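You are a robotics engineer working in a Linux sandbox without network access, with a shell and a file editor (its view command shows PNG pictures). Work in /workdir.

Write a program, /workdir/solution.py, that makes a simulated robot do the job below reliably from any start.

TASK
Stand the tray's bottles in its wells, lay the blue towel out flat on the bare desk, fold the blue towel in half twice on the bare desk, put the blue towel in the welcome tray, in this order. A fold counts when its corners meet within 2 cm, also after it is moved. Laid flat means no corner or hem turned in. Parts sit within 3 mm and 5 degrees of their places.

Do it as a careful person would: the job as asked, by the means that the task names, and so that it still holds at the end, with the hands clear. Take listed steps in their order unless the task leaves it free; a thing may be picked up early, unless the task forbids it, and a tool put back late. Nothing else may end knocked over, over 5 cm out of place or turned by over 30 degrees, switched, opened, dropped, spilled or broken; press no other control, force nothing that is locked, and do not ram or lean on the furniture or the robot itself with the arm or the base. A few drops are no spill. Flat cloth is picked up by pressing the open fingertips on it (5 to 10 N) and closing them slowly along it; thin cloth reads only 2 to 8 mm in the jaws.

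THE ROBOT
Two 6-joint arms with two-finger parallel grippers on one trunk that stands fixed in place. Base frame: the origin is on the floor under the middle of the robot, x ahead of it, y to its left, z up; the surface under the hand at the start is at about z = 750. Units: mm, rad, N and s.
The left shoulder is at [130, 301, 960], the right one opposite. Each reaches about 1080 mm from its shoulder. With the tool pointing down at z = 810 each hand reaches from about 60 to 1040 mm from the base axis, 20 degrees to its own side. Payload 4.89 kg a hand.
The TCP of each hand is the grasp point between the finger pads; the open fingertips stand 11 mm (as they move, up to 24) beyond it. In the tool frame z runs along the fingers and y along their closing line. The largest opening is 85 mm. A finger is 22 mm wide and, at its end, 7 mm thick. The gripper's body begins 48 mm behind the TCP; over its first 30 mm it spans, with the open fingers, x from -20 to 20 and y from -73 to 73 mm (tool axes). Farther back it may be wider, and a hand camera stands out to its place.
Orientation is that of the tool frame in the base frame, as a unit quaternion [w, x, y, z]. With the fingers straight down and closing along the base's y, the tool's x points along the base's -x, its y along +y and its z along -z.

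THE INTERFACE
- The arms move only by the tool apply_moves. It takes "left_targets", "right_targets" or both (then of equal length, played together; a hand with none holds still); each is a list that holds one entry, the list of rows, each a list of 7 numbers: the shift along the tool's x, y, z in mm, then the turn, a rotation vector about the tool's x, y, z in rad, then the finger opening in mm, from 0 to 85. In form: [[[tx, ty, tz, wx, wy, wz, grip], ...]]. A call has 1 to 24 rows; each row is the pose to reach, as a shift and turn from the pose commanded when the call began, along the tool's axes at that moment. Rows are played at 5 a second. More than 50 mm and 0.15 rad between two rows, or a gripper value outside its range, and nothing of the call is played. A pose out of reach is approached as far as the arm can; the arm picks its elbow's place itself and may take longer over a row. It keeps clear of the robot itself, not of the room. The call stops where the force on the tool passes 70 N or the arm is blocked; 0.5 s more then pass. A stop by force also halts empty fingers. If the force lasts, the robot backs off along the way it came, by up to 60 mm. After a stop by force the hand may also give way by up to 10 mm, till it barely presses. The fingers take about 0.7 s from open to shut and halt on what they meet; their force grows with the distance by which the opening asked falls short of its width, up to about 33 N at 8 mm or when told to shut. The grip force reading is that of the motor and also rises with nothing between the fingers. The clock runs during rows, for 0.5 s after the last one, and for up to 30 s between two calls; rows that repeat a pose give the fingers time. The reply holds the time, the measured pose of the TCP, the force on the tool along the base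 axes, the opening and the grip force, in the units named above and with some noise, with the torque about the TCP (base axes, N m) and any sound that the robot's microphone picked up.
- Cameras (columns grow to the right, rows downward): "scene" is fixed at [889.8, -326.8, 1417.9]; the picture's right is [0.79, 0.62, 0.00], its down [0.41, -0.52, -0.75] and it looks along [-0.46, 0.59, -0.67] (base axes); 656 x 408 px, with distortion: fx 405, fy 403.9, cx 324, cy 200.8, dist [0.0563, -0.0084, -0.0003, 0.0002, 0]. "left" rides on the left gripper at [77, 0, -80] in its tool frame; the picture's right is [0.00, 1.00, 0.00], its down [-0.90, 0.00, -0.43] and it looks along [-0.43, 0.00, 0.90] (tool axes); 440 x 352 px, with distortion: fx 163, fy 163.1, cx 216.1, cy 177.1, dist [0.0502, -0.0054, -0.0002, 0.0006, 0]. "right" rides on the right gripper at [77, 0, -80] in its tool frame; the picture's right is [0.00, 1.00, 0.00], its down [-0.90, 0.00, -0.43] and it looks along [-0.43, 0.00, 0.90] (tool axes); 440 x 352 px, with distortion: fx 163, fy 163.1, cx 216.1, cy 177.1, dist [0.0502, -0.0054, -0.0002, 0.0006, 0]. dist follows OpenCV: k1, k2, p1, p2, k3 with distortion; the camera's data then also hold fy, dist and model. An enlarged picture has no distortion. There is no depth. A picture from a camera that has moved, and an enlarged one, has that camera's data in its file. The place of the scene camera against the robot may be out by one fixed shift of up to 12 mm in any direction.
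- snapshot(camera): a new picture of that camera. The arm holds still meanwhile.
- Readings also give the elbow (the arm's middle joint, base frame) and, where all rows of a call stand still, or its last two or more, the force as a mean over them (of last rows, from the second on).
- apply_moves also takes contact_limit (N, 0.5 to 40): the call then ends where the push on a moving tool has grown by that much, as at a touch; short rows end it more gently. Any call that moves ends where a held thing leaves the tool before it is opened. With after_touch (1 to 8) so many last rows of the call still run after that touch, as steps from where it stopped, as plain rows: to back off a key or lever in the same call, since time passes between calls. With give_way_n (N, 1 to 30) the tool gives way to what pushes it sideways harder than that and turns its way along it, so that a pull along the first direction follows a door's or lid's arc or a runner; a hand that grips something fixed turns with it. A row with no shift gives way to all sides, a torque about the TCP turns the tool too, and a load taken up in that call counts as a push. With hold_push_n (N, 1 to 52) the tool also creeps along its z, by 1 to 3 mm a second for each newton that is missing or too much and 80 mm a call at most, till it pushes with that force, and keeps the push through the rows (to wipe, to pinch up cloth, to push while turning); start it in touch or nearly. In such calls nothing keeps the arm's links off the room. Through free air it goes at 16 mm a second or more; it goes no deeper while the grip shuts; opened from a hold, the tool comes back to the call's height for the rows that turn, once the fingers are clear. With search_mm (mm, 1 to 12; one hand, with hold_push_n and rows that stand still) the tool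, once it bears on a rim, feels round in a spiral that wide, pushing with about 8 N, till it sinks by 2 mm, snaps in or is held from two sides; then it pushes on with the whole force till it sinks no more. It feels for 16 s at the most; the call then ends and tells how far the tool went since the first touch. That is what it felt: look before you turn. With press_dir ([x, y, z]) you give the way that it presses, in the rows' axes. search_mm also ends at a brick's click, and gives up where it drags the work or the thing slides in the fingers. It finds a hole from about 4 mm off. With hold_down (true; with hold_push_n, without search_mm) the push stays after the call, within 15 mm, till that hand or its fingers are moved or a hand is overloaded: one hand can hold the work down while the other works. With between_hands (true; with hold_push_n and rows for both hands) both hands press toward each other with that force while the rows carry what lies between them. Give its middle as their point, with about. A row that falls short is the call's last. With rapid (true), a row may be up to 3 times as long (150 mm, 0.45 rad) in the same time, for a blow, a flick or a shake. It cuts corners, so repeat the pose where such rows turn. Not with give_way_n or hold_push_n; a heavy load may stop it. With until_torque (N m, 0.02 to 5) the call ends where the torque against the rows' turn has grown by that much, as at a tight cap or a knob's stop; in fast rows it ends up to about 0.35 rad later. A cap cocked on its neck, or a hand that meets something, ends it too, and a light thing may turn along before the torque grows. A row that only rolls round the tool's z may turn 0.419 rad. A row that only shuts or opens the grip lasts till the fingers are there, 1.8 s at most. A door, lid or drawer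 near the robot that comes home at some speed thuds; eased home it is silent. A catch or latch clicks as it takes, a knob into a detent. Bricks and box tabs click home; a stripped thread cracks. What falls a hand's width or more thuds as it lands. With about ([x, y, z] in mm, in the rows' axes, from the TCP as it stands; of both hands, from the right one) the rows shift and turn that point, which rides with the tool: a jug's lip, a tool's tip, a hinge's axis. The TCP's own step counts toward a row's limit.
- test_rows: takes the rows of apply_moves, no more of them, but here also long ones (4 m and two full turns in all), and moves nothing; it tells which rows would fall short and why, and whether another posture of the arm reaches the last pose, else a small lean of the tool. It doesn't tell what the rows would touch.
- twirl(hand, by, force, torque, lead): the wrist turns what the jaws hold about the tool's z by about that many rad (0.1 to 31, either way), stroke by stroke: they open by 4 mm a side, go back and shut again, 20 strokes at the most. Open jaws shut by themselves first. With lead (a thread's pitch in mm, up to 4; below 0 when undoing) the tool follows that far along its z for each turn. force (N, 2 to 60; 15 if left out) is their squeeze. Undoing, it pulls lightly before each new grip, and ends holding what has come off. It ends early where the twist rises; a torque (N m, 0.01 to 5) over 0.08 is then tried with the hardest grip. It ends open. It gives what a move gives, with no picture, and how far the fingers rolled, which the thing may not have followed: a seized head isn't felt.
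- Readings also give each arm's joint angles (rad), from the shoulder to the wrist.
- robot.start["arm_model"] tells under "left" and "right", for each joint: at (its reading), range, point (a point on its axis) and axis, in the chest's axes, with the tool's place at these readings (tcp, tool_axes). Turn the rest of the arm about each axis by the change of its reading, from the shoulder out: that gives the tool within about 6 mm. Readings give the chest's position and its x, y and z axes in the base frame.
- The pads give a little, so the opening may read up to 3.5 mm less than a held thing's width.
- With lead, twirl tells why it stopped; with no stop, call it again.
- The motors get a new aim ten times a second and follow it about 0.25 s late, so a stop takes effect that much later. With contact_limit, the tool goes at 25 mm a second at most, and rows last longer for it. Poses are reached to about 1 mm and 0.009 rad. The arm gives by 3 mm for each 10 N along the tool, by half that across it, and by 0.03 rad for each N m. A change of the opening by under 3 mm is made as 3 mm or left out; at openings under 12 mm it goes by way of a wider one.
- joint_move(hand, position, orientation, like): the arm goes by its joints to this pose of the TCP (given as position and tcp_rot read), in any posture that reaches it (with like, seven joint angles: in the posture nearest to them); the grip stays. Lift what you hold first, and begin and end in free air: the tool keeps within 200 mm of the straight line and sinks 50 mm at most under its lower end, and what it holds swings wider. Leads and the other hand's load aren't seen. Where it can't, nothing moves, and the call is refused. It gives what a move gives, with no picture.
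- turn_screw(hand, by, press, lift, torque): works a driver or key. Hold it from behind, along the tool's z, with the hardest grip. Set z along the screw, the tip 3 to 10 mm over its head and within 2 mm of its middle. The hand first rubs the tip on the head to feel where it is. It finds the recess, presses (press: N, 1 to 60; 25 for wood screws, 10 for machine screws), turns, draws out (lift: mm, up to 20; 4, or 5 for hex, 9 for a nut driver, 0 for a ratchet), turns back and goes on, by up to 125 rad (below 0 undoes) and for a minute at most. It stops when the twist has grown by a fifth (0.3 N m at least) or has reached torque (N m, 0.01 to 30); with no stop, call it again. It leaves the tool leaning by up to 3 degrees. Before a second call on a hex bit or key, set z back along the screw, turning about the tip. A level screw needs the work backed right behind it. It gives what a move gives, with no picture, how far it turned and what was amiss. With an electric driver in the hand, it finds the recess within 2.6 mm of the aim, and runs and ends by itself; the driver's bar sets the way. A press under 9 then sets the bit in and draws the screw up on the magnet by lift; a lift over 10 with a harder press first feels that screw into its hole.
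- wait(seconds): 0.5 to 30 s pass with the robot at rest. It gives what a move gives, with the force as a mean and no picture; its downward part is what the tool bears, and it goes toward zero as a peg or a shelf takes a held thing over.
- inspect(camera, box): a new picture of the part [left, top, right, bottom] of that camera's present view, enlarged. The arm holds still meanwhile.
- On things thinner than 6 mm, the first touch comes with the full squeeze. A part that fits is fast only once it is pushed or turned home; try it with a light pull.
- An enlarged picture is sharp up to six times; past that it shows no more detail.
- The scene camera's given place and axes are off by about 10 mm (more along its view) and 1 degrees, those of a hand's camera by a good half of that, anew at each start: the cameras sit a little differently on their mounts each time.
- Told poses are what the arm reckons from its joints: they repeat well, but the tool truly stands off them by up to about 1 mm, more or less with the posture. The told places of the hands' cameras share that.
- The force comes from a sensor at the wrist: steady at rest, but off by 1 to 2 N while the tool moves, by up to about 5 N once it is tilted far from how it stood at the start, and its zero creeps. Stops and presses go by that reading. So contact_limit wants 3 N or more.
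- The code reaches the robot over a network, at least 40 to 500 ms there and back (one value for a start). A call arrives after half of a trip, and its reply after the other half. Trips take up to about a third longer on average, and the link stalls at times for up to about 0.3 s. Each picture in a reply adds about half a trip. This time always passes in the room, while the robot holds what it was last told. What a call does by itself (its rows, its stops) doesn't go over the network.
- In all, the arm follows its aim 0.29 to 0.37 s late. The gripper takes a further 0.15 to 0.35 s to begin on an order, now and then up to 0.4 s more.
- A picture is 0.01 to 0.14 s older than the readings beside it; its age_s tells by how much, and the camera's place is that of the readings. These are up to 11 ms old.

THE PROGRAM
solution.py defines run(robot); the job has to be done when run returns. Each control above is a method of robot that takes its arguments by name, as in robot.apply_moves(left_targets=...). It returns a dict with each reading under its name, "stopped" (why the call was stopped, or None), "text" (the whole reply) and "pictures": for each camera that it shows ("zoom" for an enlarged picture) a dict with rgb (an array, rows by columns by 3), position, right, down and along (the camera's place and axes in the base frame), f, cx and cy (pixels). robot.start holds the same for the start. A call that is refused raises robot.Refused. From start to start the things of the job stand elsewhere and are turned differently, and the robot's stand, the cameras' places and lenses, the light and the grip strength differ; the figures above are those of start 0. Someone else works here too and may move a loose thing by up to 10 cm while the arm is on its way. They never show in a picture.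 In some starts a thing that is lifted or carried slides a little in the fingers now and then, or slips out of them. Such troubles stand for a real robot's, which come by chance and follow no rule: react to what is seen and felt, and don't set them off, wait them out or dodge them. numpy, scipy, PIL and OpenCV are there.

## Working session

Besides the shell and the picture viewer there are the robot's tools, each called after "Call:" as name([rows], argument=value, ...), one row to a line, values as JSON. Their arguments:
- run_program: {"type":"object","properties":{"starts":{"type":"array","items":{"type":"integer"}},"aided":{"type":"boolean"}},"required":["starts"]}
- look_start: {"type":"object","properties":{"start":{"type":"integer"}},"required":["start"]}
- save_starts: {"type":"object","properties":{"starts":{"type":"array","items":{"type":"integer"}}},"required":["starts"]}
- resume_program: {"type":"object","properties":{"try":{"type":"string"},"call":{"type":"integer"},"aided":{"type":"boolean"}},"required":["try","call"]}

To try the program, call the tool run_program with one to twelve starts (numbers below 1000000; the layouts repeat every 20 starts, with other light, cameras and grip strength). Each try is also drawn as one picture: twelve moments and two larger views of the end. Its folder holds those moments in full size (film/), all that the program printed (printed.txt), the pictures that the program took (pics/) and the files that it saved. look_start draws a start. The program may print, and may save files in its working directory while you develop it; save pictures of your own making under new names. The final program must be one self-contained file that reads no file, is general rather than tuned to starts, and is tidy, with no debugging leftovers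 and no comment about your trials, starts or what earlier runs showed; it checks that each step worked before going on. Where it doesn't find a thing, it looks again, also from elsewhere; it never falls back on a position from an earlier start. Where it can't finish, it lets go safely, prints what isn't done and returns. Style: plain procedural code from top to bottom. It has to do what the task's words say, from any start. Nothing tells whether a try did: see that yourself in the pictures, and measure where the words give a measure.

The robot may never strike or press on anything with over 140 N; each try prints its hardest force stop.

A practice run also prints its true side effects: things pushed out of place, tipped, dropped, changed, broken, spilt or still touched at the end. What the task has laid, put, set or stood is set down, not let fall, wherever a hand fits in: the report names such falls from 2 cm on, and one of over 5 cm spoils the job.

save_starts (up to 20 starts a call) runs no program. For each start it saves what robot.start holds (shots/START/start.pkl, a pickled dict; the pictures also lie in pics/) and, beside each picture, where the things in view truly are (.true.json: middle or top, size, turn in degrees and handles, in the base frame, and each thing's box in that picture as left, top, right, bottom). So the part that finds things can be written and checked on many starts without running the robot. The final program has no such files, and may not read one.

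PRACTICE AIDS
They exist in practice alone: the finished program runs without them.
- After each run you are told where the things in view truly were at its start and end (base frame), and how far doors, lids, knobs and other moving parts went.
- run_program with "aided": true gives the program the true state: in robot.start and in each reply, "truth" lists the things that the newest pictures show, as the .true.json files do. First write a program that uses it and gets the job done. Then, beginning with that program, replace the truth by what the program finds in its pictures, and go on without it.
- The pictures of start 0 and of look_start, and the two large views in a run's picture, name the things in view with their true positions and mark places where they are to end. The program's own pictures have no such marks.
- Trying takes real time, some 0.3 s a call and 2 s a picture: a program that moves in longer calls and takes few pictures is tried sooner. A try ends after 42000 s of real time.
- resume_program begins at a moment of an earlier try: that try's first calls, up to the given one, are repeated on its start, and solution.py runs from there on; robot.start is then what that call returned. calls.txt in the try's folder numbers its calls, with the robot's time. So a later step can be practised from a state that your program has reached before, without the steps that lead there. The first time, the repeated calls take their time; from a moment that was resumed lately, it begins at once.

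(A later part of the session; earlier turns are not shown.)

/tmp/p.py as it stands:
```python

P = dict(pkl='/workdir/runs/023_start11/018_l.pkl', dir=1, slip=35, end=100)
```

```bash
cd /workdir; cat src/c_tray.py src/d_bottles.py
```

```text
# ---------------------------------------------------------------- the tray and the desk

def overview(h, xy):
    travel({h: [rise(h, 900), (at(xy, 1120), down(0, 0.15), 85)]}, rest=1)
    return picture(h, [65, 5, 375, 253])


def standing_bottles(pic):
    return [on_level(pic, cap, TRAY_FLOOR + BOTTLE_HEIGHT - CAP_DEPTH) for cap in caps(pic)]


def wells_in(pic):
    """The row of wells, whether they are empty or hold a bottle."""
    return row_of_three(empty_wells(pic) + standing_bottles(pic))


def search_wells():
    for xy in ((590, 30), (590, 240), (590, -170), (500, 130), (680, 130), (500, -80), (680, -80)):
        pic = overview("right", xy)
        wells = wells_in(pic)
        if wells is not None:
            return wells
    raise Trouble("the tray's wells were not found")


def calibrate():
    """Finds how each hand camera sits on its mount, from pictures of the wells taken from several sides."""
    for _ in range(3):
        wells, views = search_wells(), []
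        for h in ("right", "left"):
            for yaw, lean, distance in ((0, 0.26, 350), (-1.3, 0.26, 250), (0, 0.45, 260), (0, 0, 240), (1.3, 0.26, 250)):
                try:
                    pic = look_at(h, at(wells[1], TRAY_RIM), distance, 90, yaw, lean)
                except Trouble:
                    continue
                row = row_of_three(empty_wells(pic))
                if row is not None:
                    views.append((h, pic, project(pic, at(row, WELL_MOUTH))))
            travel({h: parking(h)})

        def misfit(v):
            fixes = {"left": v[:6], "right": v[6:12]}
            gaps = [2 * (on_level(corrected(pic, fixes[h]), pixels, WELL_MOUTH + v[12]).ravel() - v[13:]) for h, pic, pixels in views]
            return np.concatenate(gaps + [v[:12] / 4, 2 * v[12:13]])

        if all(sum(view[0] == h for view in views) >= 3 for h in HANDS):
            fit = least_squares(misfit, np.r_[np.zeros(13), wells.ravel()], loss="soft_l1")
            log("calibrate", len(views), str(fit.x[:13].round(1).tolist()), np.abs(fit.fun[:-13]).max().round(1))  # dev
            if np.abs(fit.fun[:-13]).max() < 6:
                hand["left"]["fix"], hand["right"]["fix"] = fit.x[:6], fit.x[6:12]
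                return fit.x[13:].reshape(3, 2)
    raise Trouble("the pictures of the wells do not agree")


def note_tray(wells, axis):
    """Notes where the tray stands; axis points roughly from its wells to its middle."""
    square = across(unit(wells[2] - wells[0]))
    axis = square * np.sign(square @ axis)
    middle = wells.mean(0) + WELLS_FROM_MIDDLE * axis
    reach = np.abs(np.c_[axis, across(axis)]) @ TRAY_HALF
    world["tray"] = {"wells": wells, "axis": axis, "middle": middle, "low": middle - reach, "high": middle + reach}
    world["tray_end"] = middle[1] + reach[1]


def find_tray(wells):
    """Notes the tray; its compartment lies on the side of the wells where the bottles are."""
    pic = look_at("right", at(wells[1], TRAY_RIM), 380, 140)
    offsets = on_level(pic, np.argwhere(bottle_masks(pic)[0])[:, ::-1], TRAY_RIM) - wells[1]
    axis = across(unit(wells[2] - wells[0]))
    near = (np.abs(offsets @ across(axis)) < 120) & (np.abs(offsets @ axis) < 320)
    if not near.any():
        raise Trouble("no bottles were seen in the tray")
    note_tray(wells, axis * np.median(offsets[near] @ axis))


def desk_edge(pic, axis, span, stretch):
    """The coordinate, within span along this base axis, of the clearest straight edge that runs over the stretch."""
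    ours, others = np.arange(*span, 1.0), np.arange(*stretch, 5.0)
    grid = np.stack(np.meshgrid(ours, others, indexing="ij"), -1)
    grid = at(grid[..., ::-1] if axis else grid, DESK)
    red, green, blue = (np.log(sample(pic, c, grid) + 8) for c in channels(pic))
    steps = [gaussian_filter1d(layer, 3, axis=0, order=1, mode="nearest") for layer in (green - blue, (red + green) / 4)]
    strength = np.abs(np.median(np.sum(steps, axis=0) * in_view(pic, grid, 3), axis=1))
    return ours[strength.argmax()] if strength.max() > 0.012 else None


def find_desk():
    """Notes the desk's front edge and its end at the wall."""
    low, high = world["tray"]["low"], world["tray"]["high"]
    for y in (400, 300, 480):
        pic = overview("left", (low[0] + 190, high[1] + y))
        front = desk_edge(pic, 0, (low[0] - 130, low[0] + 20), (high[1] + 30, high[1] + 480))
        wall = desk_edge(pic, 1, (high[1] + 440, high[1] + 800), (low[0] + 20, low[0] + 300))
        if front and wall:
            world.update(front=front, wall=wall, behind=(high[0] + 10, high[1] - 30))
            return
    raise Trouble("the desk's edges were not found")


# ---------------------------------------------------------------- the bottles

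def look_at_tray():
    """Notes where the tray is now; gives its empty wells and the bottles that are not in a well."""
    for attempt in range(4):
        axis = world["tray"]["axis"]
        if attempt:
            note_tray(search_wells(), axis)
        pic = look_at("right", at(world["tray"]["middle"] - 15 * axis, 840), 280 + 30 * attempt, 105 + 12 * attempt)
        wells = wells_in(pic)
        if wells is not None:
            note_tray(wells, axis)
            bottles = standing_bottles(pic)
            empty = [well for well in wells if all(norm(well - bottle) > 10 for bottle in bottles)]
            loose = [bottle for bottle in bottles if norm(wells - bottle).min() > 10]
            log("tray", rel(wells[1]), "loose", rel(loose) if loose else "", "empty", len(empty), tray_truth(wells, bottles))  # dev
            if len(loose) >= len(empty) or loose and attempt > 1:
                return empty, loose
    raise Trouble("a bottle or the tray was not found")


def lying_bottle(pic, cap):
    """The middle of the bottle with this cap and the way from its foot to its cap, if it lies on its side."""
    green, level = bottle_masks(pic)[0].astype(float), TRAY_FLOOR + 22
    top = on_level(pic, cap, level)
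    ways = toward(np.linspace(0, 2 * np.pi, 180, endpoint=False)).T

    def greenness(distances):
        patch = np.array(list(product(distances, np.linspace(-12, 12, 9))))
        points = top - patch[:, :1] * ways[:, None] + patch[:, 1:] * across(ways)[:, None]
        return sample(pic, green, at(points, level)).mean(1)

    score = greenness([60, 65, 70]) * (greenness([14, 17]) > 0.4) * (greenness([32, 42]) < 0.3)
    if score.max() < 0.5:
        return None
    way = unit(ways[score > 0.8 * score.max()].sum(0))
    return top - 35 * way, way


def open_and_rise():
    """Opens the right hand a little and draws it back along its fingers."""
    p, R = hand["right"]["p"], hand["right"]["R"]
    move("right", grip=46, rest=3)
    travel({"right": [(p - 70 * R[:, 2], None, None)]}, speed=100)
    travel({"right": [rise("right", 900)]})


def grip_bottle():
    """Shuts the right hand; it opens again unless it then holds something as wide as a bottle."""
    move("right", grip=0, rest=2)
    log("grip", hands())  # dev
    if abs(hand["right"]["opening"] - BOTTLE_WIDTH) > 4:
        raise Trouble("the jaws missed the bottle")


def take_standing(pic, bottle, others):
    """Grips a standing bottle, with the fingers as far from the other bottles and the towel as they can be."""
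    cloth = towel_mask(pic).astype(float)

    def room(yaw):
        fingers = bottle + np.linspace(-60, 60, 13)[:, None] * across(toward(yaw))
        walls = np.abs((fingers[3:-3] - compartment()) @ tray_axes()) - COMPARTMENT_HALF
        gap = min([norm(fingers - other).min() for other in others] + [45])
        return gap - 30 * sample(pic, cloth, at(fingers[3:-3], 790)).max() - 10 * (walls.max() > -5) - 4 * abs(yaw)

    yaw = max(np.linspace(-1.4, 1.2, 14), key=room)
    travel({"right": [(at(bottle, 900), down(yaw), 52), (at(bottle, 880), None, None)]}, rest=1)
    if all(norm(seen - bottle) > 11 for seen in standing_bottles(picture("right", [150, 130, 290, 242]))):
        raise Trouble("the bottle is no longer where it was")
    if touch_down("right", TRAY_FLOOR + BOTTLE_GRIP) and hand["right"]["p"][2] > TRAY_FLOOR + BOTTLE_GRIP + 6:
        raise Trouble("a finger met something beside the bottle")
    grip_bottle()


def take_lying(middle, R):
    """Grips a lying bottle; one that lies against the tray's wall is first rolled off it."""
    tips = at(middle, TRAY_FLOOR + 2) + [0, 0, 11 * np.hypot(*R[:2, 2])] - 12 * R[:, 2] + 11 * R[2, 2] * -UP
    travel({"right": [rise("right", 900), (at(tips, 900), R, 46), (tips + 45 * UP, None, None)]})
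    for _ in range(3):
        touch_down("right", tips[2] - 9)
        if hand["right"]["p"][2] < tips[2] + 6:
            break
        inward = R[:, 1] * np.sign(R[:2, 1] @ (compartment() - middle))
        move("right", hand["right"]["p"] + 3 * UP + 9 * inward, speed=25)
    move("right", hand["right"]["p"] + 2 * UP)
    grip_bottle()


def free_spots(others):
    """Places in the compartment, those with the most room first."""
    spots = [compartment() + tray_axes() @ offset for offset in product((-55, -25, 0, 25, 55), (-45, 0, 45))]
    return sorted(spots, key=lambda s: norm(s - compartment()) / 4 - min([norm(s - other) for other in others] + [110]))


def set_down_at(spot, R):
    """Lifts the held bottle over the rim, turns it and lowers it till it touches."""
    travel({"right": [(at(hand["right"]["p"], 855), None, None), (at(spot, 855), R, None)]}, speed=120)
    touch_down("right", TRAY_FLOOR + 15)
    open_and_rise()


def stand_up(middle, way, others):
    """Takes a lying bottle aslant and stands it; where it lies awkwardly, lays it handier first."""
    slant = down(heading(way), 0.85, heading(-way))
    grip = at(middle + 6 * way, TRAY_FLOOR + 25)
    if reaches("right", grip + 120 * UP, slant) and fits("right", grip, slant, others) and abs(heading(way) + 0.5) < 1.6:
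        for spot, yaw in product(free_spots(others), (0, -0.5, 0.5, -1)):
            R, p = down(yaw, np.pi / 2 - 0.85, yaw), at(spot, TRAY_FLOOR + 48)
            if fits("right", p + 4 * UP, R, others):
                take_lying(grip[:2], slant)
                return set_down_at(spot, R)
    handy = heading(world["tray"]["axis"] * -np.sign(world["tray"]["axis"][1]))
    turn = wrap(handy - heading(way))
    yaw = min((wrap(heading(way), np.pi) + k * np.pi for k in (-1, 0, 1)), key=lambda y: abs(y + turn / 2 + 0.3))
    take_lying(middle, down(np.clip(yaw, -2, 1.6)))
    set_down_at(free_spots(others)[0], down(np.clip(yaw + turn, -2, 1.6)))


def held_well(pic):
    """Whether the bottle's foot shows where it should under the jaws."""
    depths = np.arange(10, 100.0)
    front = hand["right"]["p"] + at([BOTTLE_WIDTH / 2, 0], depths) @ hand["right"]["R"].T
    green = depths[sample(pic, bottle_masks(pic)[0].astype(float), front) > 0.5]
    log("held", green.max() if len(green) else None, held_truth())  # dev
    return len(green) > 0 and abs(green.max() + 1 - BOTTLE_GRIP) < 10 and hand["right"]["opening"] > BOTTLE_WIDTH - 2


def carry_to(well, others):
    """Brings the held bottle beside the well and looks at both; gives the well's middle, or None if either has shifted."""
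    axis = world["tray"]["axis"]
    start, beside = hand["right"]["p"][:2], well + 56 * axis
    crowded = any(norm(np.linspace(start, beside, 20) - other).min() < 62 for other in others)
    z = TRAY_FLOOR + BOTTLE_GRIP + (100 if crowded else 55)
    R = down(wrap(heading(axis) - np.pi / 2, np.pi))
    travel({"right": [(at(start, z), None, None), (at(beside, z), R, None)]}, speed=120, rest=1)
    pic = picture("right", [116, 105, 316, 265])
    seen = [w for w in empty_wells(pic) if norm(w - well) < 12]
    log("well seen", [(w - well).round(1) for w in seen], hands())  # dev
    return seen[0] if held_well(pic) and seen else None


def seat_bottle(well):
    """Lowers the held bottle into the well, letting the well's mouth guide it; False if it stays outside."""
    over, seated = TRAY_RIM + BOTTLE_GRIP + 14, TRAY_RIM + tip_length(BOTTLE_WIDTH) + 2
    for miss in ([0, 0], [3.5, 0], [-3.5, 0], [0, 3.5], [0, -3.5]):
        travel({"right": [rise("right", over), (at(well + miss, max(over, hand["right"]["p"][2])), None, None)]}, speed=80, rest=1)
        if touch_down("right", seated):
            route({"right": [(None, None, None)]}, rest=12, hold_push_n=6, give_way_n=1)
        log("seat", hands(), held_truth())  # dev
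        if hand["right"]["opening"] < BOTTLE_WIDTH - 2:
            return False
        if hand["right"]["p"][2] < seated + 5:
            move("right", at(hand["right"]["p"], seated + 1))
            return True
    return False


def put_bottle_back(others):
    """Stands the held bottle in the compartment, wherever the tray is now."""
    travel({"right": [rise("right", 880)]}, speed=120)
    if hand["right"]["opening"] > 10:
        wells = wells_in(overview("left", world["tray"]["middle"] + [40, 290]))
        travel({"left": parking("left")})
        if wells is not None:
            note_tray(wells, world["tray"]["axis"])
        spot = min(free_spots(others)[:4], key=lambda s: norm(s - hand["right"]["p"][:2]))
        move("right", at(spot, 880), speed=120)
        touch_down("right", TRAY_FLOOR + 35)


def stand_bottles():
    """Stands the bottles in the wells, the far well first, till a picture shows a cap over each well."""
    for _ in range(30):
        empty, loose = look_at_tray()
        if not empty:
            return
        loose.sort(key=lambda b: (b - empty[-1]) @ world["tray"]["axis"])
        pic = look_at("right", at(loose[0], 830), 190, 95)
        cap = min(caps(pic), key=lambda c: norm(on_level(pic, c, 830) - loose[0]), default=None)
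        if cap is None:
            continue
        try:
            lying = lying_bottle(pic, cap)
            if lying:
                log("lying", rel(lying[0]), lying[1].round(2))  # dev
                stand_up(*lying, loose[1:])
                continue
            take_standing(pic, on_level(pic, cap, TRAY_FLOOR + BOTTLE_HEIGHT - CAP_DEPTH), loose[1:])
            well = carry_to(empty[-1], loose[1:])
            if well is None or not seat_bottle(well):
                put_bottle_back(loose[1:])
        except Trouble as trouble:
            log("trouble", trouble)  # dev
        open_and_rise()
    raise Trouble("not every well holds a bottle")
```

```bash
cd /workdir; cat src/e_cloth.py
```

```text
# ---------------------------------------------------------------- seeing the towel

def on_desk(depth, side):
    """The point so far behind the desk's front edge and so far to the left of the tray."""
    return np.array([world["front"] + depth, world["tray_end"] + side])


def area(outline):
    return cv2.contourArea(outline.astype(np.float32), True)


def towel_outline(pic, z):
    """The outline of the largest blue patch, anticlockwise on the level z with a point every 2 mm, or None."""
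    r, _, b = channels(pic)
    near = cv2.dilate(towel_mask(pic), np.ones((5, 5)))
    blueness = cv2.resize(np.where(near, (b - r) / (b + r + 10), -0.2), None, fx=3, fy=3)
    contours = cv2.findContours((blueness > 0.03).astype(np.uint8), cv2.RETR_EXTERNAL, cv2.CHAIN_APPROX_NONE)[0]
    largest = max(contours, key=cv2.contourArea, default=None)
    if largest is None or len(largest) < 200:
        return None
    points = gaussian_filter1d(on_level(pic, (largest[:, 0] - 1) / 3, z), 2, axis=0, mode="wrap")
    points = points if area(points) > 0 else points[::-1]
    way = np.r_[0, np.cumsum(norm(np.diff(points, axis=0)))]
    return np.stack([np.interp(np.arange(0, way[-1], 2.0), way, c) for c in points.T], -1)


def survey(middle=None, z=DESK + 4):
    """The outline of the whole towel, seen from above."""
    middle = on_desk(190, 220) if middle is None else middle
    for attempt in range(6):
        travel({"left": [rise("left", 880), (at(middle + [40, 0], min(1070 + 30 * attempt, 1150)), down(0, 0.15), 85)]}, rest=1)
        pic = picture("left", [85, 20, 355, 236])
        outline = towel_outline(pic, z)
        log("survey", None if outline is None else round(area(outline) / 1000), towel_truth())  # dev
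        if outline is not None and in_view(pic, at(outline, z), 3).all():
            world["outline"] = outline
            return outline
        middle = on_desk(190, (0, 400)[attempt % 2]) if outline is None else np.clip(outline.mean(0), on_desk(40, -200), on_desk(300, 400))
    raise Trouble("the towel was not found")


def still_there(h):
    """Whether this hand's camera shows bare ground all round the outline that was last seen, and no ground inside it."""
    pic = picture(h, [60, 100, 380, 351])
    outline = world["outline"]
    inward = across(np.roll(outline, -5, 0) - np.roll(outline, 5, 0)) / 20
    r, _, b = channels(pic)
    blue, ground = towel_mask(pic).astype(float), (r > 1.4 * b + 6).astype(float)
    near = norm(outline - hand[h]["p"][:2]) < 170
    wrong = [sample(pic, mask, points) * (near & in_view(pic, points))
             for mask, points in ((blue, at(outline - 12 * inward, DESK + 20)), (ground, at(outline + 12 * inward, DESK + 4)))]
    log("still", np.sum(wrong, axis=1).round())  # dev
    return np.sum(wrong[1]) < 15


def straight_fit(points):
    """A point on the line through these points, its direction, and how far they stray from it."""
    middle = points.mean(0)
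    way = np.linalg.svd(points - middle, full_matrices=False)[2][0]
    return middle, way * np.sign(way @ (points[-1] - points[0])), np.abs((points - middle) @ across(way)).max()


def tip_at(outline, i):
    """The outline's tip at this index; a square, crisp one is likely to be one of the towel's own corners."""
    a, way_in, stray_in = straight_fit(outline[np.arange(i - 22, i - 2) % len(outline)])
    b, way_out, stray_out = straight_fit(outline[np.arange(i + 3, i + 23) % len(outline)])
    tip = {"index": i, "point": outline[i], "square": False}
    if abs(way_in @ way_out) < 0.17 and max(stray_in, stray_out) < 1.5:
        meet = a + way_in * ((b - a) @ across(way_out)) / (way_in @ across(way_out))
        if norm(outline - meet).min() < 4:
            tip.update(point=meet, square=True)
    return tip


def tips(outline):
    before, after = outline - np.roll(outline, 8, 0), np.roll(outline, -8, 0) - outline
    bend = wrap(heading(after.T) - heading(before.T))
    return [tip_at(outline, i) for i in np.flatnonzero((bend > 0.7) & (bend == maximum_filter1d(bend, 17, mode="wrap")))]


def inward_at(outline, point):
    """The direction from this point of the outline into the cloth."""
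    around = point + np.array(list(product(range(-40, 41, 4), repeat=2)))
    contour = outline.astype(np.float32)
    return unit(np.mean([p for p in around if norm(p - point) < 42 and cv2.pointPolygonTest(contour, tuple(p), False) > 0], 0) - point)


def as_rectangle(outline):
    """The outline's four outermost tips, anticlockwise with a long side first, and the lengths of the sides."""
    box = cv2.boxPoints(cv2.minAreaRect(outline.astype(np.float32)))
    u, v = sorted((box[1] - box[0], box[2] - box[1]), key=norm, reverse=True)
    u = unit(u)
    corners = np.array([tip_at(outline, np.argmax(outline @ (a * u + b * across(u))))["point"] for a, b in ((-1, -1), (1, -1), (1, 1), (-1, 1))])
    return corners, norm(np.roll(corners, -1, 0) - corners)


def on_bare_desk(outline):
    tray = np.abs((outline - world["tray"]["middle"]) @ tray_axes()) - TRAY_HALF
    depths = outline[:, 0] - world["front"]
    return tray.max(1).min() > 2 and depths.min() > 8 and depths.max() < DESK_DEPTH - 12


def lies_flat(outline):
    """Whether the towel shows its full size and has no corner missing."""
    corners, sides = as_rectangle(outline)
    beyond = max(-cv2.pointPolygonTest(corners.astype(np.float32), tuple(point), True) for point in outline)
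    log("flat?", sides.round(), round(beyond), round(area(outline) / TOWEL_LONG / TOWEL_SHORT, 3))  # dev
    return np.abs(sides - [TOWEL_LONG, TOWEL_SHORT] * 2).max() < 15 and beyond < 20 and area(outline) > 0.96 * TOWEL_LONG * TOWEL_SHORT


# ---------------------------------------------------------------- handling the towel

HOLD_YAW = {"left": np.pi / 2, "right": -np.pi / 2}  # the jaws close along x and the cameras face each other


def room_for_fingers(point, R, width):
    """Whether both fingertips come down on the desk or on the floor of the tray's compartment."""
    ends = point + np.array(list(product((-11, 11), (-width / 2 - 7, width / 2 + 7)))) @ R[:2, :2].T
    off_tray = (np.abs((ends - world["tray"]["middle"]) @ tray_axes()) > TRAY_HALF + 3).any(1)
    in_compartment = (np.abs((ends - compartment()) @ tray_axes()) < COMPARTMENT_HALF - 3).all()
    return in_compartment or off_tray.all() and np.all(np.abs(ends[:, 0] - world["front"] - DESK_DEPTH / 2) < DESK_DEPTH / 2 + 4)


def pinch_poses(h, point, yaw, width, freedom=0.0):
    """The (cost, position, orientation) of each way to put both fingertips on this point, about this yaw, best first."""
    poses = []
    for twist in np.arange(-int(freedom / 0.26), int(freedom / 0.26) + 1) * 0.26:
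        if abs(yaw + twist) > {"left": 2.9, "right": 2.0}[h] or not room_for_fingers(point, down(yaw + twist), width):
            continue
        for lean in np.arange(-12, 13) * 0.07:
            R = down(yaw + twist, lean, yaw + twist)
            p = at(point, DESK + 11 * abs(np.sin(lean))) - tip_length(width) * R[:, 2]
            if fits(h, p, R) and reaches(h, p + 75 * UP, R):
                poses.append((abs(twist) + abs(lean), p, R))
    return sorted(poses, key=lambda pose: pose[0])


def hands_apart(left, right):
    gaps = norm(hand_balls(*left)[:, None] - hand_balls(*right)) - HAND_BALLS[:, 3] - HAND_BALLS[:, 3:]
    return gaps.min() > 25


def pair_poses(a, b, width, freedom=0.0):
    """Poses for both hands that pinch these two points across the line between them, or None."""
    right, left = (a, b) if (b - a) @ toward(1.15) > 0 else (b, a)
    yaw = heading(left - right)
    if abs(yaw - 1.6) > 0.75:
        return None
    rights, lefts = pinch_poses("right", right, yaw - np.pi, width, freedom), pinch_poses("left", left, yaw, width, freedom)
    for r, l in sorted(product(rights[:30], lefts[:30]), key=lambda pair: pair[0][0] + pair[1][0]):
        if hands_apart(l[1:], r[1:]):
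            return {"left": l[1:], "right": r[1:]}
    return None


def hover(poses, width):
    """Brings the hands over their poses, and makes sure that the towel has not been moved meanwhile."""
    travel({h: [rise(h, 900), (p + 75 * UP, R, width)] for h, (p, R) in poses.items()}, rest=1)
    if not still_there("left"):
        raise Trouble("the towel is no longer where it was")


def pinch(poses, width, thickness=1.2):
    """Presses the open fingertips on the cloth and shuts them along it, wider if they catch less than this thickness."""
    hover(poses, width)
    travel({h: [(p + 25 * UP, None, None)] for h, (p, R) in poses.items()})
    for h, (p, R) in poses.items():
        for opening in (width, width + 14):
            touch_down(h, p[2] - 10)
            rows = [(hand[h]["p"], R, grip) for grip in (opening, opening, *np.linspace(opening - 4, 0, 8), 0)]
            play({h: rows}, hold_push_n=7, press_dir=(-R[2]).tolist())
            move(h, hand[h]["p"] + 6 * UP)
            log("pinch", hands())  # dev
            if hand[h]["opening"] > thickness:
                break
            move(h, grip=width + 14, rest=3)
            move(h, p + 25 * UP + at(7 * unit(world["outline"].mean(0) - p[:2] + 1e-6), 0) * (thickness < 3))
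        else:
            raise Trouble("the jaws did not catch the towel")


def fingertips(h):
    return hand[h]["p"] + tip_length(0) * hand[h]["R"][:, 2]


def hold_pose(h, tip, yaw=None):
    """How a hand holds the towel with its fingertips at this point: upright, or leaning outward as far as its reach asks."""
    outward = unit(tip[:2] - ARM_BASE[h])
    for lean in np.arange(0.15 * (h == "right"), 1.3, 0.05):
        R = down(HOLD_YAW[h] if yaw is None else yaw, lean, heading(outward))
        p = tip - tip_length(0) * R[:, 2]
        if reaches(h, p + at(6 * outward, 0), R):
            break
    return p, R, None


def deepest(limit, side, z):
    """How far behind the desk's front edge, up to this limit, the right hand can hold the towel."""
    depths = np.arange(limit, limit - 60, -5)
    return next((depth for depth in depths if fits("right", *hold_pose("right", at(on_desk(depth, side), z))[:2])), depths[-1])


def check_held(hands):
    if any(hand[h]["opening"] < 1.2 for h in hands):
        raise Trouble("the towel slipped out of the jaws")


def carry(paths, yaw=None, speed=120, rest=0):
    """Takes the held towel through these points."""
    travel({h: [hold_pose(h, p, yaw) for p in path] for h, path in paths.items()}, speed=speed, rest=rest)
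    check_held(paths)


def lift(hands, z):
    travel({h: [rise(h, z)] for h in hands}, speed=130)
    check_held(hands)


def lay_down(ends, way, hang, drag=60, yaw=None, floor=DESK):
    """Brushes the hanging towel's foot over the floor and lowers the rest onto it, till the fingertips are at these ends."""
    paths = {h: np.linspace(at(end - (hang + drag) * way, floor + hang + 12), at(end, floor + 18), 5) for h, end in ends.items()}
    carry({h: [path[0] + 15 * UP, path[0]] for h, path in paths.items()}, yaw, rest=3)
    carry({h: path[1:] for h, path in paths.items()}, yaw)


def let_go(hands, width, way):
    travel({h: [(None, None, width)] for h in hands}, rest=3)
    travel({h: [(hand[h]["p"] + at(15 * way, 45), None, None)] for h in hands}, speed=80)
    if "right" in hands:
        travel({"right": parking("right")})


def put_towel_down():
    """Lowers the towel onto the desk if a hand has lifted it, and frees both hands."""
    holding = [h for h in HANDS if hand[h]["grip"] == 0 and hand[h]["opening"] > 1.2 and hand[h]["p"][2] > 800]
    if holding:
        ends = {h: np.clip(fingertips(h)[:2], on_desk(220, 50 if len(holding) > 1 or h == "right" else 200), on_desk(220, 450)) for h in holding}
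        route({h: [rise(h, 1000 if h == "right" else 1100), hold_pose(h, at(end, 1000)), hold_pose(h, at(end, 780))] for h, end in ends.items()}, speed=120)
    route({h: [(None, None, 50)] for h in HANDS}, rest=3)
    route({h: [rise(h, 930)] for h in HANDS}, speed=120)
    route({"right": parking("right")})
```

```bash
cd /workdir; cat src/f_flat.py src/g_fold.py
```

```text
# ---------------------------------------------------------------- laying the towel flat

def edge_from(outline, tip, step, squares):
    """The far end of the fairly straight stretch of the outline that starts at this tip, and whether it is a square tip."""
    indices = (tip["index"] + step * np.arange(min(240, len(outline) // 2))) % len(outline)
    run, farthest = outline[indices] - outline[indices[0]], tip["point"]
    for k in np.flatnonzero((norm(run) > 195) & (norm(run) < TOWEL_LONG + 15)):
        inward = step * run[:k] @ across(unit(run[k]))
        if indices[k] in squares and norm(run[k]) > 220 and inward.min() > -40 and inward.max() < 70:
            return squares[indices[k]], True
        if np.abs(inward).max() < 0.06 * norm(run[k]):
            farthest = outline[indices[k]]
    return farthest, False


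def hem_hold(worth, a, b, whole):
    """A hold by the ends of the stretch of hem that runs anticlockwise from a to b."""
    along = unit(b - a)
    points = np.maximum([a + 15 * along, b - 15 * along] + 24 * across(along), [world["front"] + 25, -np.inf])
    return {"worth": worth - 0.35 * ((a + b)[0] - 2 * world["front"]), "tips": (a, b), "points": points, "width": 36, "whole": whole}


def tip_hold(outline, a, b):
    """A hold by any two tips of the outline."""
    points = a + 26 * inward_at(outline, a), b + 26 * inward_at(outline, b)
    return {"worth": norm(a - b) - 0.7 * ((a + b)[0] - 2 * world["front"]), "tips": (a, b), "points": points, "width": 42, "whole": False}


def holds(outline):
    """The most promising ways to hold the towel: by a whole long hem, a part of one, another hem, or tips far apart."""
    all_tips, shown = tips(outline), area(outline) / TOWEL_LONG / TOWEL_SHORT
    squares = {tip["index"]: tip["point"] for tip in all_tips if tip["square"] and shown > 0.36}
    found = [tip_hold(outline, a, b) for a, b in combinations([tip["point"] for tip in all_tips], 2) if 200 < norm(a - b) < 460]
    for tip in (tip for tip in all_tips if tip["index"] in squares):
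        edges = {step: edge_from(outline, tip, step, squares) for step in (1, -1)}
        for step, (end, whole) in edges.items():
            length, other = norm(end - tip["point"]), norm(edges[-step][0] - tip["point"])
            is_long = length > TOWEL_SHORT + 20 or not whole and edges[-step][1] and abs(other - TOWEL_SHORT) < 20
            is_short = whole or other > TOWEL_SHORT + 20
            if length > 0 and not (whole and step < 0):
                worth = length + (500 + 100 * whole if is_long else 150 if is_short else 300)
                found.append(hem_hold(worth, *(tip["point"], end)[::step], whole and length > TOWEL_LONG - 25))
    corners, sides = as_rectangle(outline)
    found += [hem_hold(950, corners[i], corners[i + 1], True) for i in (0, 2) if shown > 0.8 and abs(sides[i] - TOWEL_LONG) < 25]
    found = [hold for hold in found if max(tip[0] for tip in hold["tips"]) > world["front"] + 8]
    found = sorted(found, key=lambda hold: -hold["worth"])[:7]
    for hold in found:
        hold["poses"] = pair_poses(*hold["points"], hold["width"], 1.3)
        if not hold["poses"]:
            hold["worth"] -= max(0.3 * hold["worth"], 60) * (1 + (not right_hand_gets(min(hold["points"], key=lambda p: p @ toward(1.15)))))
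    return sorted(found, key=lambda hold: -hold["worth"])


def right_hand_gets(point):
    return point[1] < world["tray_end"] + 130 and bool(pinch_poses("right", point, -1.3, 42, 0.8))


def hang_taut():
    """Lifts the pinched towel clear of the desk and draws it taut between the hands."""
    lift(HANDS, 900)
    right, left = fingertips("right")[:2], fingertips("left")[:2]
    span, angle = norm(left - right), heading(left - right)
    base = on_desk(90, 42)
    paths = {h: [] for h in HANDS}
    for part in (1 / 3, 2 / 3, 1):
        paths["right"].append(at(right + part * (base - right), 876 + 190 * part))
        paths["left"].append(paths["right"][-1] + at(span * toward(angle + part * (np.pi / 2 - angle)), 0))
    carry(paths, speed=150, rest=2)
    room = min(base[1] + 430, world["wall"] - 90) - hand["left"]["p"][1]
    if abs(span + 30 - TOWEL_LONG) > 6 and route({"left": [(hand["left"]["p"] + [0, room, 0], None, None)]}, speed=20, contact_limit=3):
        move("left", hand["left"]["p"] - [0, 4, 0], rest=2)
    log("taut", round(span), hands(), towel_truth())  # dev
    check_held(HANDS)


def draw_over_edge():
    """Lowers the hanging towel before the desk's edge and draws it onto the desk, which brings its free corners to the front."""
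    sides = {h: fingertips(h)[1] - world["tray_end"] for h in HANDS}
    last = deepest(285, sides["right"], 770)
    for stage in (((-33, 1066), (-33, 810)), ((last - 75, 800), (last, 770))):
        carry({h: [at(on_desk(depth, sides[h]), z) for depth, z in stage] for h in HANDS})
    let_go(HANDS, 40, toward(0))


def lay_toward_robot():
    """Lays the towel down that hangs from a long hem, that hem nearest."""
    sides = {h: fingertips(h)[1] - world["tray_end"] for h in HANDS}
    hang, last = TOWEL_SHORT - 40, 62
    drag = deepest(380, sides["right"], DESK + hang + 20) - last - hang
    lay_down({h: on_desk(last, sides[h]) for h in HANDS}, toward(np.pi), hang, drag)
    let_go(HANDS, 75, np.zeros(2))


def pinch_near(outline, point):
    """Pinches the towel's border with the left hand, as near to this point as the hand gets."""
    for tip in sorted(outline[::4], key=lambda p: norm(p - point)):
        inward = inward_at(outline, tip)
        poses = pinch_poses("left", tip + 28 * inward, wrap(heading(inward) - np.pi / 2 - 0.5, np.pi) + 0.5, 44, 0.8)
        if poses:
            return pinch({"left": poses[0][1:]}, 44)
    raise Trouble("the towel lies out of reach")


def bring_within_reach(outline, hold):
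    """Drags one tip of this hold to where its hand can pinch it; gives where both tips should be then."""
    (right, right_point), (left, _) = sorted(zip(hold["tips"], hold["points"]), key=lambda pair: pair[1] @ toward(1.15))
    if right_hand_gets(right_point):
        moved, kept, end = left, right, np.maximum(right_point + [0, min(0.9 * norm(left - right), 330)], on_desk(110, 0))
    else:
        moved, kept, end = right, left, on_desk(140, 55)
    log("drag", rel([moved, end]))  # dev
    pinch_near(outline, moved)
    start = fingertips("left")[:2]
    travel({"left": [(at(start, 835), None, None), (at(end, 835), None, None), (at(end, 795), None, None)]}, speed=100)
    let_go(["left"], 60, unit(end - start))
    return kept, end + 25 * unit(end - kept)


def hold_near(outline, places):
    """The hold by the tips of the outline that are nearest to these two places."""
    points = [(tip["point"], 0) for tip in tips(outline)] + [(point, 45) for point in outline[::4]]
    hold = tip_hold(outline, *(min(points, key=lambda p: norm(p[0] - place) + p[1])[0] for place in places))
    return dict(hold, poses=pair_poses(*hold["points"], hold["width"], 1.3))


def draw_out(outline):
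    """Hangs the towel from its farthest tip and lays it down in a line along the desk."""
    log("draw out")  # dev
    pinch_near(outline, outline[np.argmax(norm(outline - outline.mean(0)))])
    lift(["left"], 1000)
    carry({"left": [at(fingertips("left"), 1200), at(on_desk(150, 70), 1200)]}, 0, rest=3)
    carry({"left": [at(on_desk(150, 70), 1110), at(on_desk(150, 220), 1010), at(on_desk(150, 430), 775)]}, 0)
    let_go(["left"], 50, toward(np.pi / 2))


def lay_out_flat():
    """Spreads the towel again and again till it lies flat, its long sides along the desk; gives the first fold's poses."""
    best, stalls, drags, failures = 0, 0, 0, 0
    for _ in range(24):
        outline = survey()
        if lies_flat(outline) and on_bare_desk(outline):
            poses = midline_poses(outline)
            if poses:
                return poses
        if drags in (1, 2):
            choices = [hold_near(outline, places)]
        else:
            stalls = 0 if area(outline) > 1.03 * best else stalls + 1
            best = max(best, area(outline))
            choices = holds(outline)[max(stalls - 3, 0) + failures // 2:]
            choices = [hold for hold in choices if hold["poses"] or not drags]
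        try:
            if not choices or stalls > 5:
                best, drags = 0, 0
                draw_out(outline)
            elif choices[0]["poses"]:
                log("spread", choices[0]["whole"], round(choices[0]["worth"]), rel(choices[0]["points"]), "stalls", stalls)  # dev
                pinch(choices[0]["poses"], choices[0]["width"])
                hang_taut()
                if choices[0]["whole"] and stalls % 3 != 2:
                    lay_toward_robot()
                else:
                    draw_over_edge()
                drags = 0
            else:
                places = bring_within_reach(outline, choices[0])
                drags += 1
            failures = 0
        except Trouble as trouble:
            log("trouble", trouble, hands())  # dev
            put_towel_down()
            best, drags, failures = 0, 0, failures + 1
    raise Trouble("the towel does not lie flat")


# ---------------------------------------------------------------- folding, and into the tray

def midline_poses(outline):
    """Poses that pinch the flat towel at the middles of its short sides, or None."""
    corners = as_rectangle(outline)[0]
    a, b = (corners[0] + corners[3]) / 2, (corners[1] + corners[2]) / 2
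    along = unit(b - a)
    return pair_poses(a + 18 * along, b - 18 * along, 36) if abs(along[1]) > 0.9 else None


def first_fold(poses):
    """Lifts the towel by its midline, so that its halves hang together, and lays them down to one side."""
    pinch(poses, 36)
    span = norm(fingertips("left")[:2] - fingertips("right")[:2])
    lift(HANDS, DESK + 170)
    end = on_desk(75, 45)
    lay_down({"right": end, "left": end + [0, span]}, toward(np.pi), 133)
    let_go(HANDS, 36, toward(np.pi))
    return survey()


def second_fold(outline, way):
    """Lifts the strip by its middle and lays its halves down together, the fold leading along this way."""
    corners = as_rectangle(outline)[0]
    a, b = (corners[0] + corners[3]) / 2, (corners[1] + corners[2]) / 2
    along = unit(b - a) * np.sign((b - a) @ way)
    waist = outline[np.abs((outline - (a + b) / 2) @ along) < 60] @ across(along)
    middle = (a + b) / 2 - 4 * along
    middle += across(along) * (waist.mean() - middle @ across(along) + corners.mean(0) @ across(along) - middle @ across(along)) / 2
    poses = pinch_poses("left", middle, wrap(heading(along) - np.pi / 2, np.pi), 64)
    if not poses:
        raise Trouble("the folded towel lies out of reach")
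    pinch({"left": poses[0][1:]}, 64, 6.5)
    lift(["left"], DESK + 215)
    lay_down({"left": on_desk(170, 250) + 90 * way}, way, 200, wrap(heading(way) - np.pi / 2, np.pi))
    let_go(["left"], 50, way)
    outline = survey(on_desk(170, 250), DESK + 10)
    as_rectangle(outline)
    return outline


def take_by_fold(outline, way, lean=0.87, width=44, depth=6):
    """Grips the folded towel's last fold from above and below, with the hand aslant."""
    corners = as_rectangle(outline)[0]
    along = unit(corners[1] + corners[2] - corners[0] - corners[3])
    along *= np.sign(along @ way)
    offsets = outline - corners.mean(0)
    fold = corners.mean(0) + along * (offsets[np.abs(offsets @ across(along)) < 15] @ along).max()
    R = down(wrap(heading(along) - np.pi / 2, np.pi), lean, heading(-along))
    lower = R[:, 1] * -np.sign(R[2, 1])
    p = at(fold - depth * along, DESK + 1.5) - tip_length(width) * R[:, 2] - (width / 2 + 7) * lower
    start = p + at(30 * along, 0)
    if not (reaches("left", start + 75 * UP, R) and fits("left", p + 8 * UP, R)):
        raise Trouble("the folded towel lies out of reach")
    hover({"left": (start, R)}, width)
    move("left", start + 15 * UP)
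    touch_down("left", start[2] - 6)
    move("left", hand["left"]["p"] + 2 * UP)
    move("left", hand["left"]["p"] + p - start, speed=40)
    move("left", grip=0, rest=2)
    log("fold gripped", hands(), towel_truth())  # dev
    check_held(["left"])


def lay_in_tray():
    way = -world["tray"]["axis"]
    yaw = wrap(heading(way) - np.pi / 2, np.pi)
    carry({"left": [at(hand["left"]["p"][:2] - 40 * way, 900), at(hand["left"]["p"][:2] - 90 * way, DESK + 310)]}, yaw)
    end = compartment() + 88 * way
    carry({"left": [at(end - 260 * way, DESK + 310)]}, yaw)
    lay_down({"left": end}, way, 200, yaw, TRAY_FLOOR)
    let_go(["left"], 40, -way / 5)
    outline = survey(compartment(), TRAY_FLOOR + 10)
    corners = as_rectangle(outline)[0]
    log("in tray", ((corners - compartment()) @ tray_axes()).round().tolist())  # dev
```

```bash
cd /workdir; for f in dev/x.sh dev/mk.sh dev/lg.sh dev/hooks.py dev/r_common.py dev/r_f2.py dev/r_tr.py dev/r_all.py dev/r_strip.py dev/lib.py; do echo "#### $f"; cat $f; done
```

```text
#### dev/x.sh
#!/bin/bash
# dev/x.sh runner state "params"
cd /workdir
case $2 in
 11) PK=/workdir/runs/019_start11/140_l.pkl;;
 6) PK=/workdir/runs/019_start6/213_l.pkl;;
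 *) PK=/workdir/$2;;
esac
echo -e "\nP = dict(pkl='$PK', $3)" > /tmp/p.py
dev/mk.sh src/*.py dev/hooks.py dev/r_common.py /tmp/p.py dev/$1.py
#### dev/mk.sh
#!/bin/bash
cd /workdir; cat "$@" > solution.py; python3 -m py_compile solution.py && echo built
#### dev/lg.sh
#!/bin/bash
# dev/lg.sh run [from-marker]
cd /workdir; for d in runs/$1_*; do echo "## $d"; sed -n "/${2:-=== flat}/,\$p" $d/log.txt | grep -v " still \| pinch " | cut -c1-${3:-170}; done
#### dev/hooks.py


import pickle, time
D = {"n": 0, "log": open("log.txt", "w"), "t": 0}

def log(*a):
    D["log"].write(f"{D['t']:.0f} " + " ".join(str(x) for x in a) + "\n"); D["log"].flush()

def rel(P):
    P = np.array(P, float)
    P[..., 0] -= world.get("front", 0); P[..., 1] -= world.get("tray_end", 0)
    return str(P.round().astype(int).tolist()).replace(" ", "")

def dev_read(reply):
    D["n"] += 1
    D["t"] = reply.get("t", D["t"])
    if reply.get("truth"):
        D["truth"] = reply["truth"]
    if reply.get("stopped") and "changed by as much" not in reply["stopped"]:
        log("STOP", reply["stopped"][:150], hands())
    D["last"] = reply

def hands():
    return " ".join(f"{h[0]}{rel(hand[h]['p'])}o={hand[h]['opening']}" for h in HANDS)

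def dev_keep(h, pic):
    pickle.dump((pic, D.get("truth"), {h: dict(hand[h]) for h in HANDS}, {k: v for k, v in world.items() if k != "robot"}), open(f"{D['n'] - 1:03d}_{h[0]}.pkl", "wb"))

def truth(name):
    return [t for t in D.get("truth", []) if t["name"] == name]

def towel_truth():
    t = truth("blue towel")
    if not t: return ""
    c = np.array(t[0]['own_corners'])
    d = norm(c[:, None] - c)
    extra = f" SPREAD {d.max():.0f}" if d.max() < 80 else f" PAIRS {np.sort(d, 1)[:, 1].max():.0f}" if np.sort(d, 1)[:, 1].max() < 50 else ""
    return f"open {t[0]['lies_open']} top {t[0]['top_z']:.0f} {rel(c)}{extra}"

def tray_truth(wells, bottles):
    T = [t for t in truth("welcome tray") if "centre" in t]
    out = ""
    if T:
        a = np.radians(T[0]["yaw"]); c = np.array(T[0]["centre"][:2]) + 132 * toward(a)
        out += f"wellerr {(wells.mean(0) - c).round(1)}"
        W = [c + k * 63 * across(toward(a)) for k in (-1, 0, 1)]
        for t in truth("mouthwash bottle"):
            p = np.array(t["centre"][:2])
            e = min([b - p for b in bottles], key=norm).round() if bottles else None
            out += f" | z{t['centre'][2]:.0f} t{t['tilt']} w{min(norm(w - p) for w in W):.0f}"
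    return out

def held_truth():
    T = truth("mouthwash bottle")
    if not T: return ""
    b = min(T, key=lambda t: norm(np.array(t["centre"][:2]) - hand["right"]["p"][:2]))
    return f"held {(np.array(b['centre']) - hand['right']['p']).round()} tilt {b['tilt']}"
#### dev/r_common.py

def setup(robot, pkl):
    world["robot"] = robot
    read(robot.start)
    pic, tr, hd, w = pickle.load(open(pkl, "rb"))
    world.update(w)
    for h in HANDS:
        hand[h]["grip"] = 85 if hand[h]["opening"] > 20 else 0
        hand[h]["fix"] = hd[h]["fix"]

def true_corners():
    return np.array(truth("blue towel")[0]["own_corners"])

def scene(tag, box=(300, 60, 600, 300)):
    pic = read(world["robot"].inspect(camera="scene", box=list(box)))["pictures"]["zoom"]
    dev_keep("s", pic); log(tag, hands(), towel_truth())

def stack_report(tag, way):
    """corners along way / across it, relative to their mean"""
    c = true_corners(); d = c - c.mean(0)
    xy = norm(c[:, None, :2] - c[:, :2]).max()
    log(tag, "along", (d[:, :2] @ way).round().astype(int).tolist(), "across", (d[:, :2] @ across(way)).round().astype(int).tolist(),
        "z", (c[:, 2] - 750).astype(int).tolist(), f"XY {xy:.0f} 3D {norm(c[:, None] - c).max():.0f}")

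def strip_frame(outline):
    corners = as_rectangle(outline)[0]
    a, b = (corners[0] + corners[3]) / 2, (corners[1] + corners[2]) / 2
    along = unit(b - a) * np.sign((b - a)[1])
    waist = outline[np.abs((outline - (a + b) / 2) @ along) < 30] @ across(along)
    middle = (a + b) / 2
    middle = middle + across(along) * ((waist.max() + waist.min()) / 2 - middle @ across(along))
    return middle, along
#### dev/r_f2.py

def side_view(tag, target):
    R = down(0.9, 1.25, 0.9)
    p = target - 330 * R[:, 2]
    p[2] = max(p[2], 930)
    travel({"right": [(p, R, 85)]}, rest=1)
    picture("right", [110, 20, 330, 200]); log(tag, towel_truth())

def run(robot):
    setup(robot, P["pkl"])
    outline = survey()
    middle, along = strip_frame(outline)
    middle = middle + P.get("dl", 0) * along + P.get("dx", 0) * -across(along)
    g = P.get("g", 64)
    pinch({"left": pinch_poses("left", middle, heading(along) - np.pi / 2, g)[0][1:]}, g, 6.5)
    lift(["left"], DESK + 245)
    Y = 250
    carry({"left": [at(on_desk(100, Y), DESK + 225)]}, np.pi / 2, rest=4)
    scene("hang"); stack_report("hang", toward(0))
    for k in range(P.get("shake", 0)):
        p, R = hand["left"]["p"], hand["left"]["R"]
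        play({"left": [(p + dz * UP, R, 0) for dz in (60, 0, 60, 0, 60, 0, 0, 0, 0)]}, rapid=True)
        scene("shaken"); stack_report("shaken", toward(0))
    lean = P.get("lean", 0)
    def go(path, lean):
        R = down(np.pi / 2, lean, np.pi)
        travel({"left": [(at(on_desk(X, Y), z) - 24 * R[:, 2], R, None) for X, z in path]}, speed=100)
    z = DESK + P.get("z", 25)
    go([(-45, DESK + 225), (-45, z + 10)], lean)
    scene('edge'); stack_report('edge', toward(0))
    go([(60, z), (230, z), (250, DESK + 18)], lean)
    let_go(["left"], 60, toward(0))
    outline = survey(on_desk(170, Y), DESK + 10)
    stack_report("RESULT", toward(0))
    log(P, as_rectangle(outline)[1].round())
#### dev/r_tr.py

def run(robot):
    setup(robot, P["pkl"])
    outline = survey(on_desk(170, 250), DESK + 10)
    stack_report("before", toward(0))
    take_by_fold(outline, toward(0))
    way = world["tray"]["axis"] * P["dir"]
    lean = P.get("lean", 0.87)
    def go(path, **k):
        legs = []
        for xy, z, w, l in path:
            R = down(wrap(heading(w) - np.pi / 2 + P.get("flip", 0), 2 * np.pi) , l, heading(-w))
            legs.append((at(xy, z) - 24 * R[:, 2], R, None))
        travel({"left": legs}, speed=120, **k)
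    tip = fingertips("left")[:2]
    R0 = hand["left"]["R"]
    P["flip"] = 0 if (R0[:2, 1] @ toward(0)) > 0 else np.pi
    w0 = toward(0)
    go([(tip - 30 * w0, DESK + 80, w0, 0.87), (tip - 110 * w0, DESK + 190, w0, lean), (tip - 130 * w0, DESK + 300, w0, lean)])
    end = compartment() + P.get("end", 92) * way
    start = end - (185 + P["slip"]) * way
    go([(start, DESK + 300, way, lean), (start, TRAY_FLOOR + 215 + P.get("up", 0), way, lean)], rest=3)
    scene("hang", (250, 100, 550, 340)); stack_report("hang", way)
    last = P.get("last", lean)
    go([(start + P["slip"] * 1.2 * way, TRAY_FLOOR + 165 + P.get("up", 0), way, lean), (end - 70 * way, TRAY_FLOOR + 85, way, (lean + last) / 2), (end, TRAY_FLOOR + 22 + P.get("up", 0), way, last)])
    scene("laid", (250, 100, 550, 340)); stack_report("laid", way)
    move("left", grip=44, rest=3)
    move("left", hand["left"]["p"] - 60 * hand["left"]["R"][:, 2], speed=80)
    travel({"left": [rise("left", 950)]})
    outline = survey(compartment(), TRAY_FLOOR + 10)
    stack_report("RESULT", way)
    log(P, as_rectangle(outline)[1].round(), ((as_rectangle(outline)[0] - compartment()) @ tray_axes()).round().tolist())
#### dev/r_all.py

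def run(robot):
    world["robot"] = robot
    read(robot.start)
    for h in HANDS:
        hand[h]["grip"] = 85
    try:
        travel({"left": parking("left")})
        find_tray(calibrate())
        travel({"right": parking("right")})
        find_desk()
        travel({"left": parking("left")})
        stand_bottles()
        travel({"right": parking("right")})
        log("=== flat", D["n"] - 1)
        poses = lay_out_flat()
        log("=== fold1", D["n"] - 1)
        outline = first_fold(poses)
        log("=== fold2", D["n"] - 1)
        way = np.array([0, -np.sign(world["tray"]["axis"][1])])
        outline = second_fold(outline, way)
        log("=== tray", D["n"] - 1)
        take_by_fold(outline, way)
        lay_in_tray()
        print("ok")
    except Trouble as trouble:
        print("trouble", trouble)
        log("trouble", trouble, hands())
    log("end")
#### dev/r_strip.py

def run(robot):
    world["robot"] = robot
    read(robot.start)
    for h in HANDS:
        hand[h]["grip"] = 85
    try:
        travel({"left": parking("left")})
        find_tray(calibrate())
        travel({"right": parking("right")})
        find_desk()
        travel({"left": parking("left")})
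        stand_bottles()
        travel({"right": parking("right")})
        log("=== flat", D["n"] - 1)
        poses = lay_out_flat()
        log("=== fold1", D["n"] - 1)
        outline = first_fold(poses)
        log("=== fold2", D["n"] - 1, as_rectangle(outline)[1].round())
    except Trouble as trouble:
        print("trouble", trouble)
        log("trouble", trouble, hands())
    log("end")
#### dev/lib.py
import os,sys,glob,pickle,numpy as np,cv2
sys.path.insert(0,'/workdir/dev')
os.chdir('/tmp')
exec(''.join(open(f).read() for f in sorted(glob.glob('/workdir/src/*.py'))+['/workdir/dev/hooks.py']))
os.chdir('/workdir')
from lay import lay
np.set_printoptions(precision=1,suppress=True,linewidth=200)
def load(f): return pickle.load(open(f,'rb'))
def set_layout(s):
    f,Y0,w,tr,cs,d=lay(s)
    u = toward(np.radians(tr["yaw"])); v = across(u) * np.sign(across(u)[0])
    note_tray(np.array([tr["centre"][:2] + 132 * u + k * 63 * v for k in (-1, 0, 1)]), -u)
    world.update(front=d[0] - 225, wall=d[1] + 642, behind=(world["tray"]["high"][0] + 10, world["tray"]["high"][1] - 30))
```

```bash
cd /workdir; cat runs/024_start11/log.txt | cut -c1-220; tail -5 runs/023_start11/calls.txt; dev/x.sh r_tr runs/023_start11/018_l.pkl "dir=1, slip=35, end=100"; cat dev/lay.py; cat dev/kin.py
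```

```text
36 survey 31 open 0.31 top 820 [[178,257,753],[244,150,754],[172,89,762],[63,291,753]]
36 before along [14, 80, 8, -101] across [60, -47, -108, 94] z [3, 4, 12, 3] XY 230 3D 230
39 still [107.   6.]
48 fold gripped l[172,119,788]o=6.4 r[120,-581,1039]o=85.2 open 0.3 top 822 [[178,257,753],[244,154,753],[155,141,766],[63,291,753]]
154 356.6 s apply_moves
155 358.9 s apply_moves
156 360.4 s apply_moves
157 364.1 s apply_moves
158 364.2 s inspect
built
import json,numpy as np
def lay(s):
    T=json.load(open(f'/workdir/shots/{s}/pics/000_scene.true.json'))['things']
    for c in ('left','right'): T+=json.load(open(f'/workdir/shots/{s}/pics/000_{c}.true.json'))['things']
    d=[t for t in T if t['name']=='bare desk'][0]['top']; tr=[t for t in T if t['name']=='welcome tray' and 'centre' in t][0]
    a=np.radians(tr['yaw']); u=np.array([np.cos(a),np.sin(a)]); v=np.array([-u[1],u[0]])
    cs=np.array([np.array(tr['centre'][:2])+i*165*u+j*105*v for i in(-1,1) for j in(-1,1)])
    return d[0]-213,cs[:,1].max(),d[1]+630,tr,cs,d
if __name__=='__main__':
  for s in range(20):
    f,Y0,w,tr,cs,d=lay(s)
    r=lambda x,y:int(np.hypot(f+x-60,Y0+y+420))
    print(s,f,int(Y0),'room',int(w-Y0),'trayx',int(cs[:,0].min()-f),int(cs[:,0].max()-f),'boxend',int(d[1]-244+160-Y0),'NR',r(30,35),'FR',r(295,35),'midR',r(190,35),'NM',r(30,195),'NL',r(30,375), 'cable y',int(d[1]+110-Y0))
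import pickle, numpy as np
from scipy.spatial.transform import Rotation as Rot
M = pickle.load(open('/workdir/shots/0/start.pkl','rb'))['arm_model']
IDX=[0,1,3,4,5,6]
def fk(h,q):
    m=M[h]; R=np.eye(3); t=np.zeros(3); pts=[]; axs=[]
    for k,i in enumerate(IDX):
        p=np.array(m['point'][i]); a=np.array(m['axis'][i]); a=a/np.linalg.norm(a)
        pts.append(R@p+t+[0,0,960]); axs.append(R@a)
        Ri=Rot.from_rotvec(a*(q[k]-m['at'][i])).as_matrix()
        t=t+R@(p-Ri@p); R=R@Ri
    T=np.array(m['tool_axes']).T
    return R@np.array(m['tcp'])+t+[0,0,960], R@T, np.array(pts), np.array(axs)
def home(h): return np.array([M[h]['at'][i] for i in IDX])
def ik(h,p,R,q=None):
    q=home(h) if q is None else q.copy()
    lo,hi=np.array([M[h]['range'][i] for i in IDX]).T
    for it in range(300):
        P,Q,pts,axs=fk(h,q)
        e=np.r_[(p-P)/300,Rot.from_matrix(R@Q.T).as_rotvec()]
        if np.linalg.norm(e)<1e-4: break
        J=np.c_[np.cross(axs,P-pts)/300,axs].T
        dq=J.T@np.linalg.solve(J@J.T+1e-3*np.eye(6),e)
        q=np.clip(q+dq*min(1,0.2/np.abs(dq).max()),lo,hi)
    return q,np.linalg.norm(e[:3])*300,np.linalg.norm(e[3:])
def rot(v): return Rot.from_rotvec(v).as_matrix()
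DOWN=np.diag([-1.,1,-1])
def aim(az,tilt,roll=0): return rot([0,0,az])@rot([0,-tilt,0])@DOWN@rot([0,0,roll])
if __name__=='__main__':
    np.set_printoptions(precision=2,suppress=True)
    for z in (775,900,1100,1230):
      for daz in (0,30):
        out=[]
        for tilt in (0,15,25,35,45,60,80):
            best=0
            for r in range(700,1120,10):
                a=np.radians(55); p=np.array([60+r*np.cos(a),-420+r*np.sin(a),z])
                q,e,er=ik('right',p,aim(a+np.radians(daz),np.radians(tilt)))
                if e<0.5 and er<0.01 and q[2]>0.25: best=r; bq=q
            pts=fk('right',bq)[2]
            out.append(f"{tilt}:{best}(w1z {pts[3][2]:.0f})")
        print(z,daz,*out)
```

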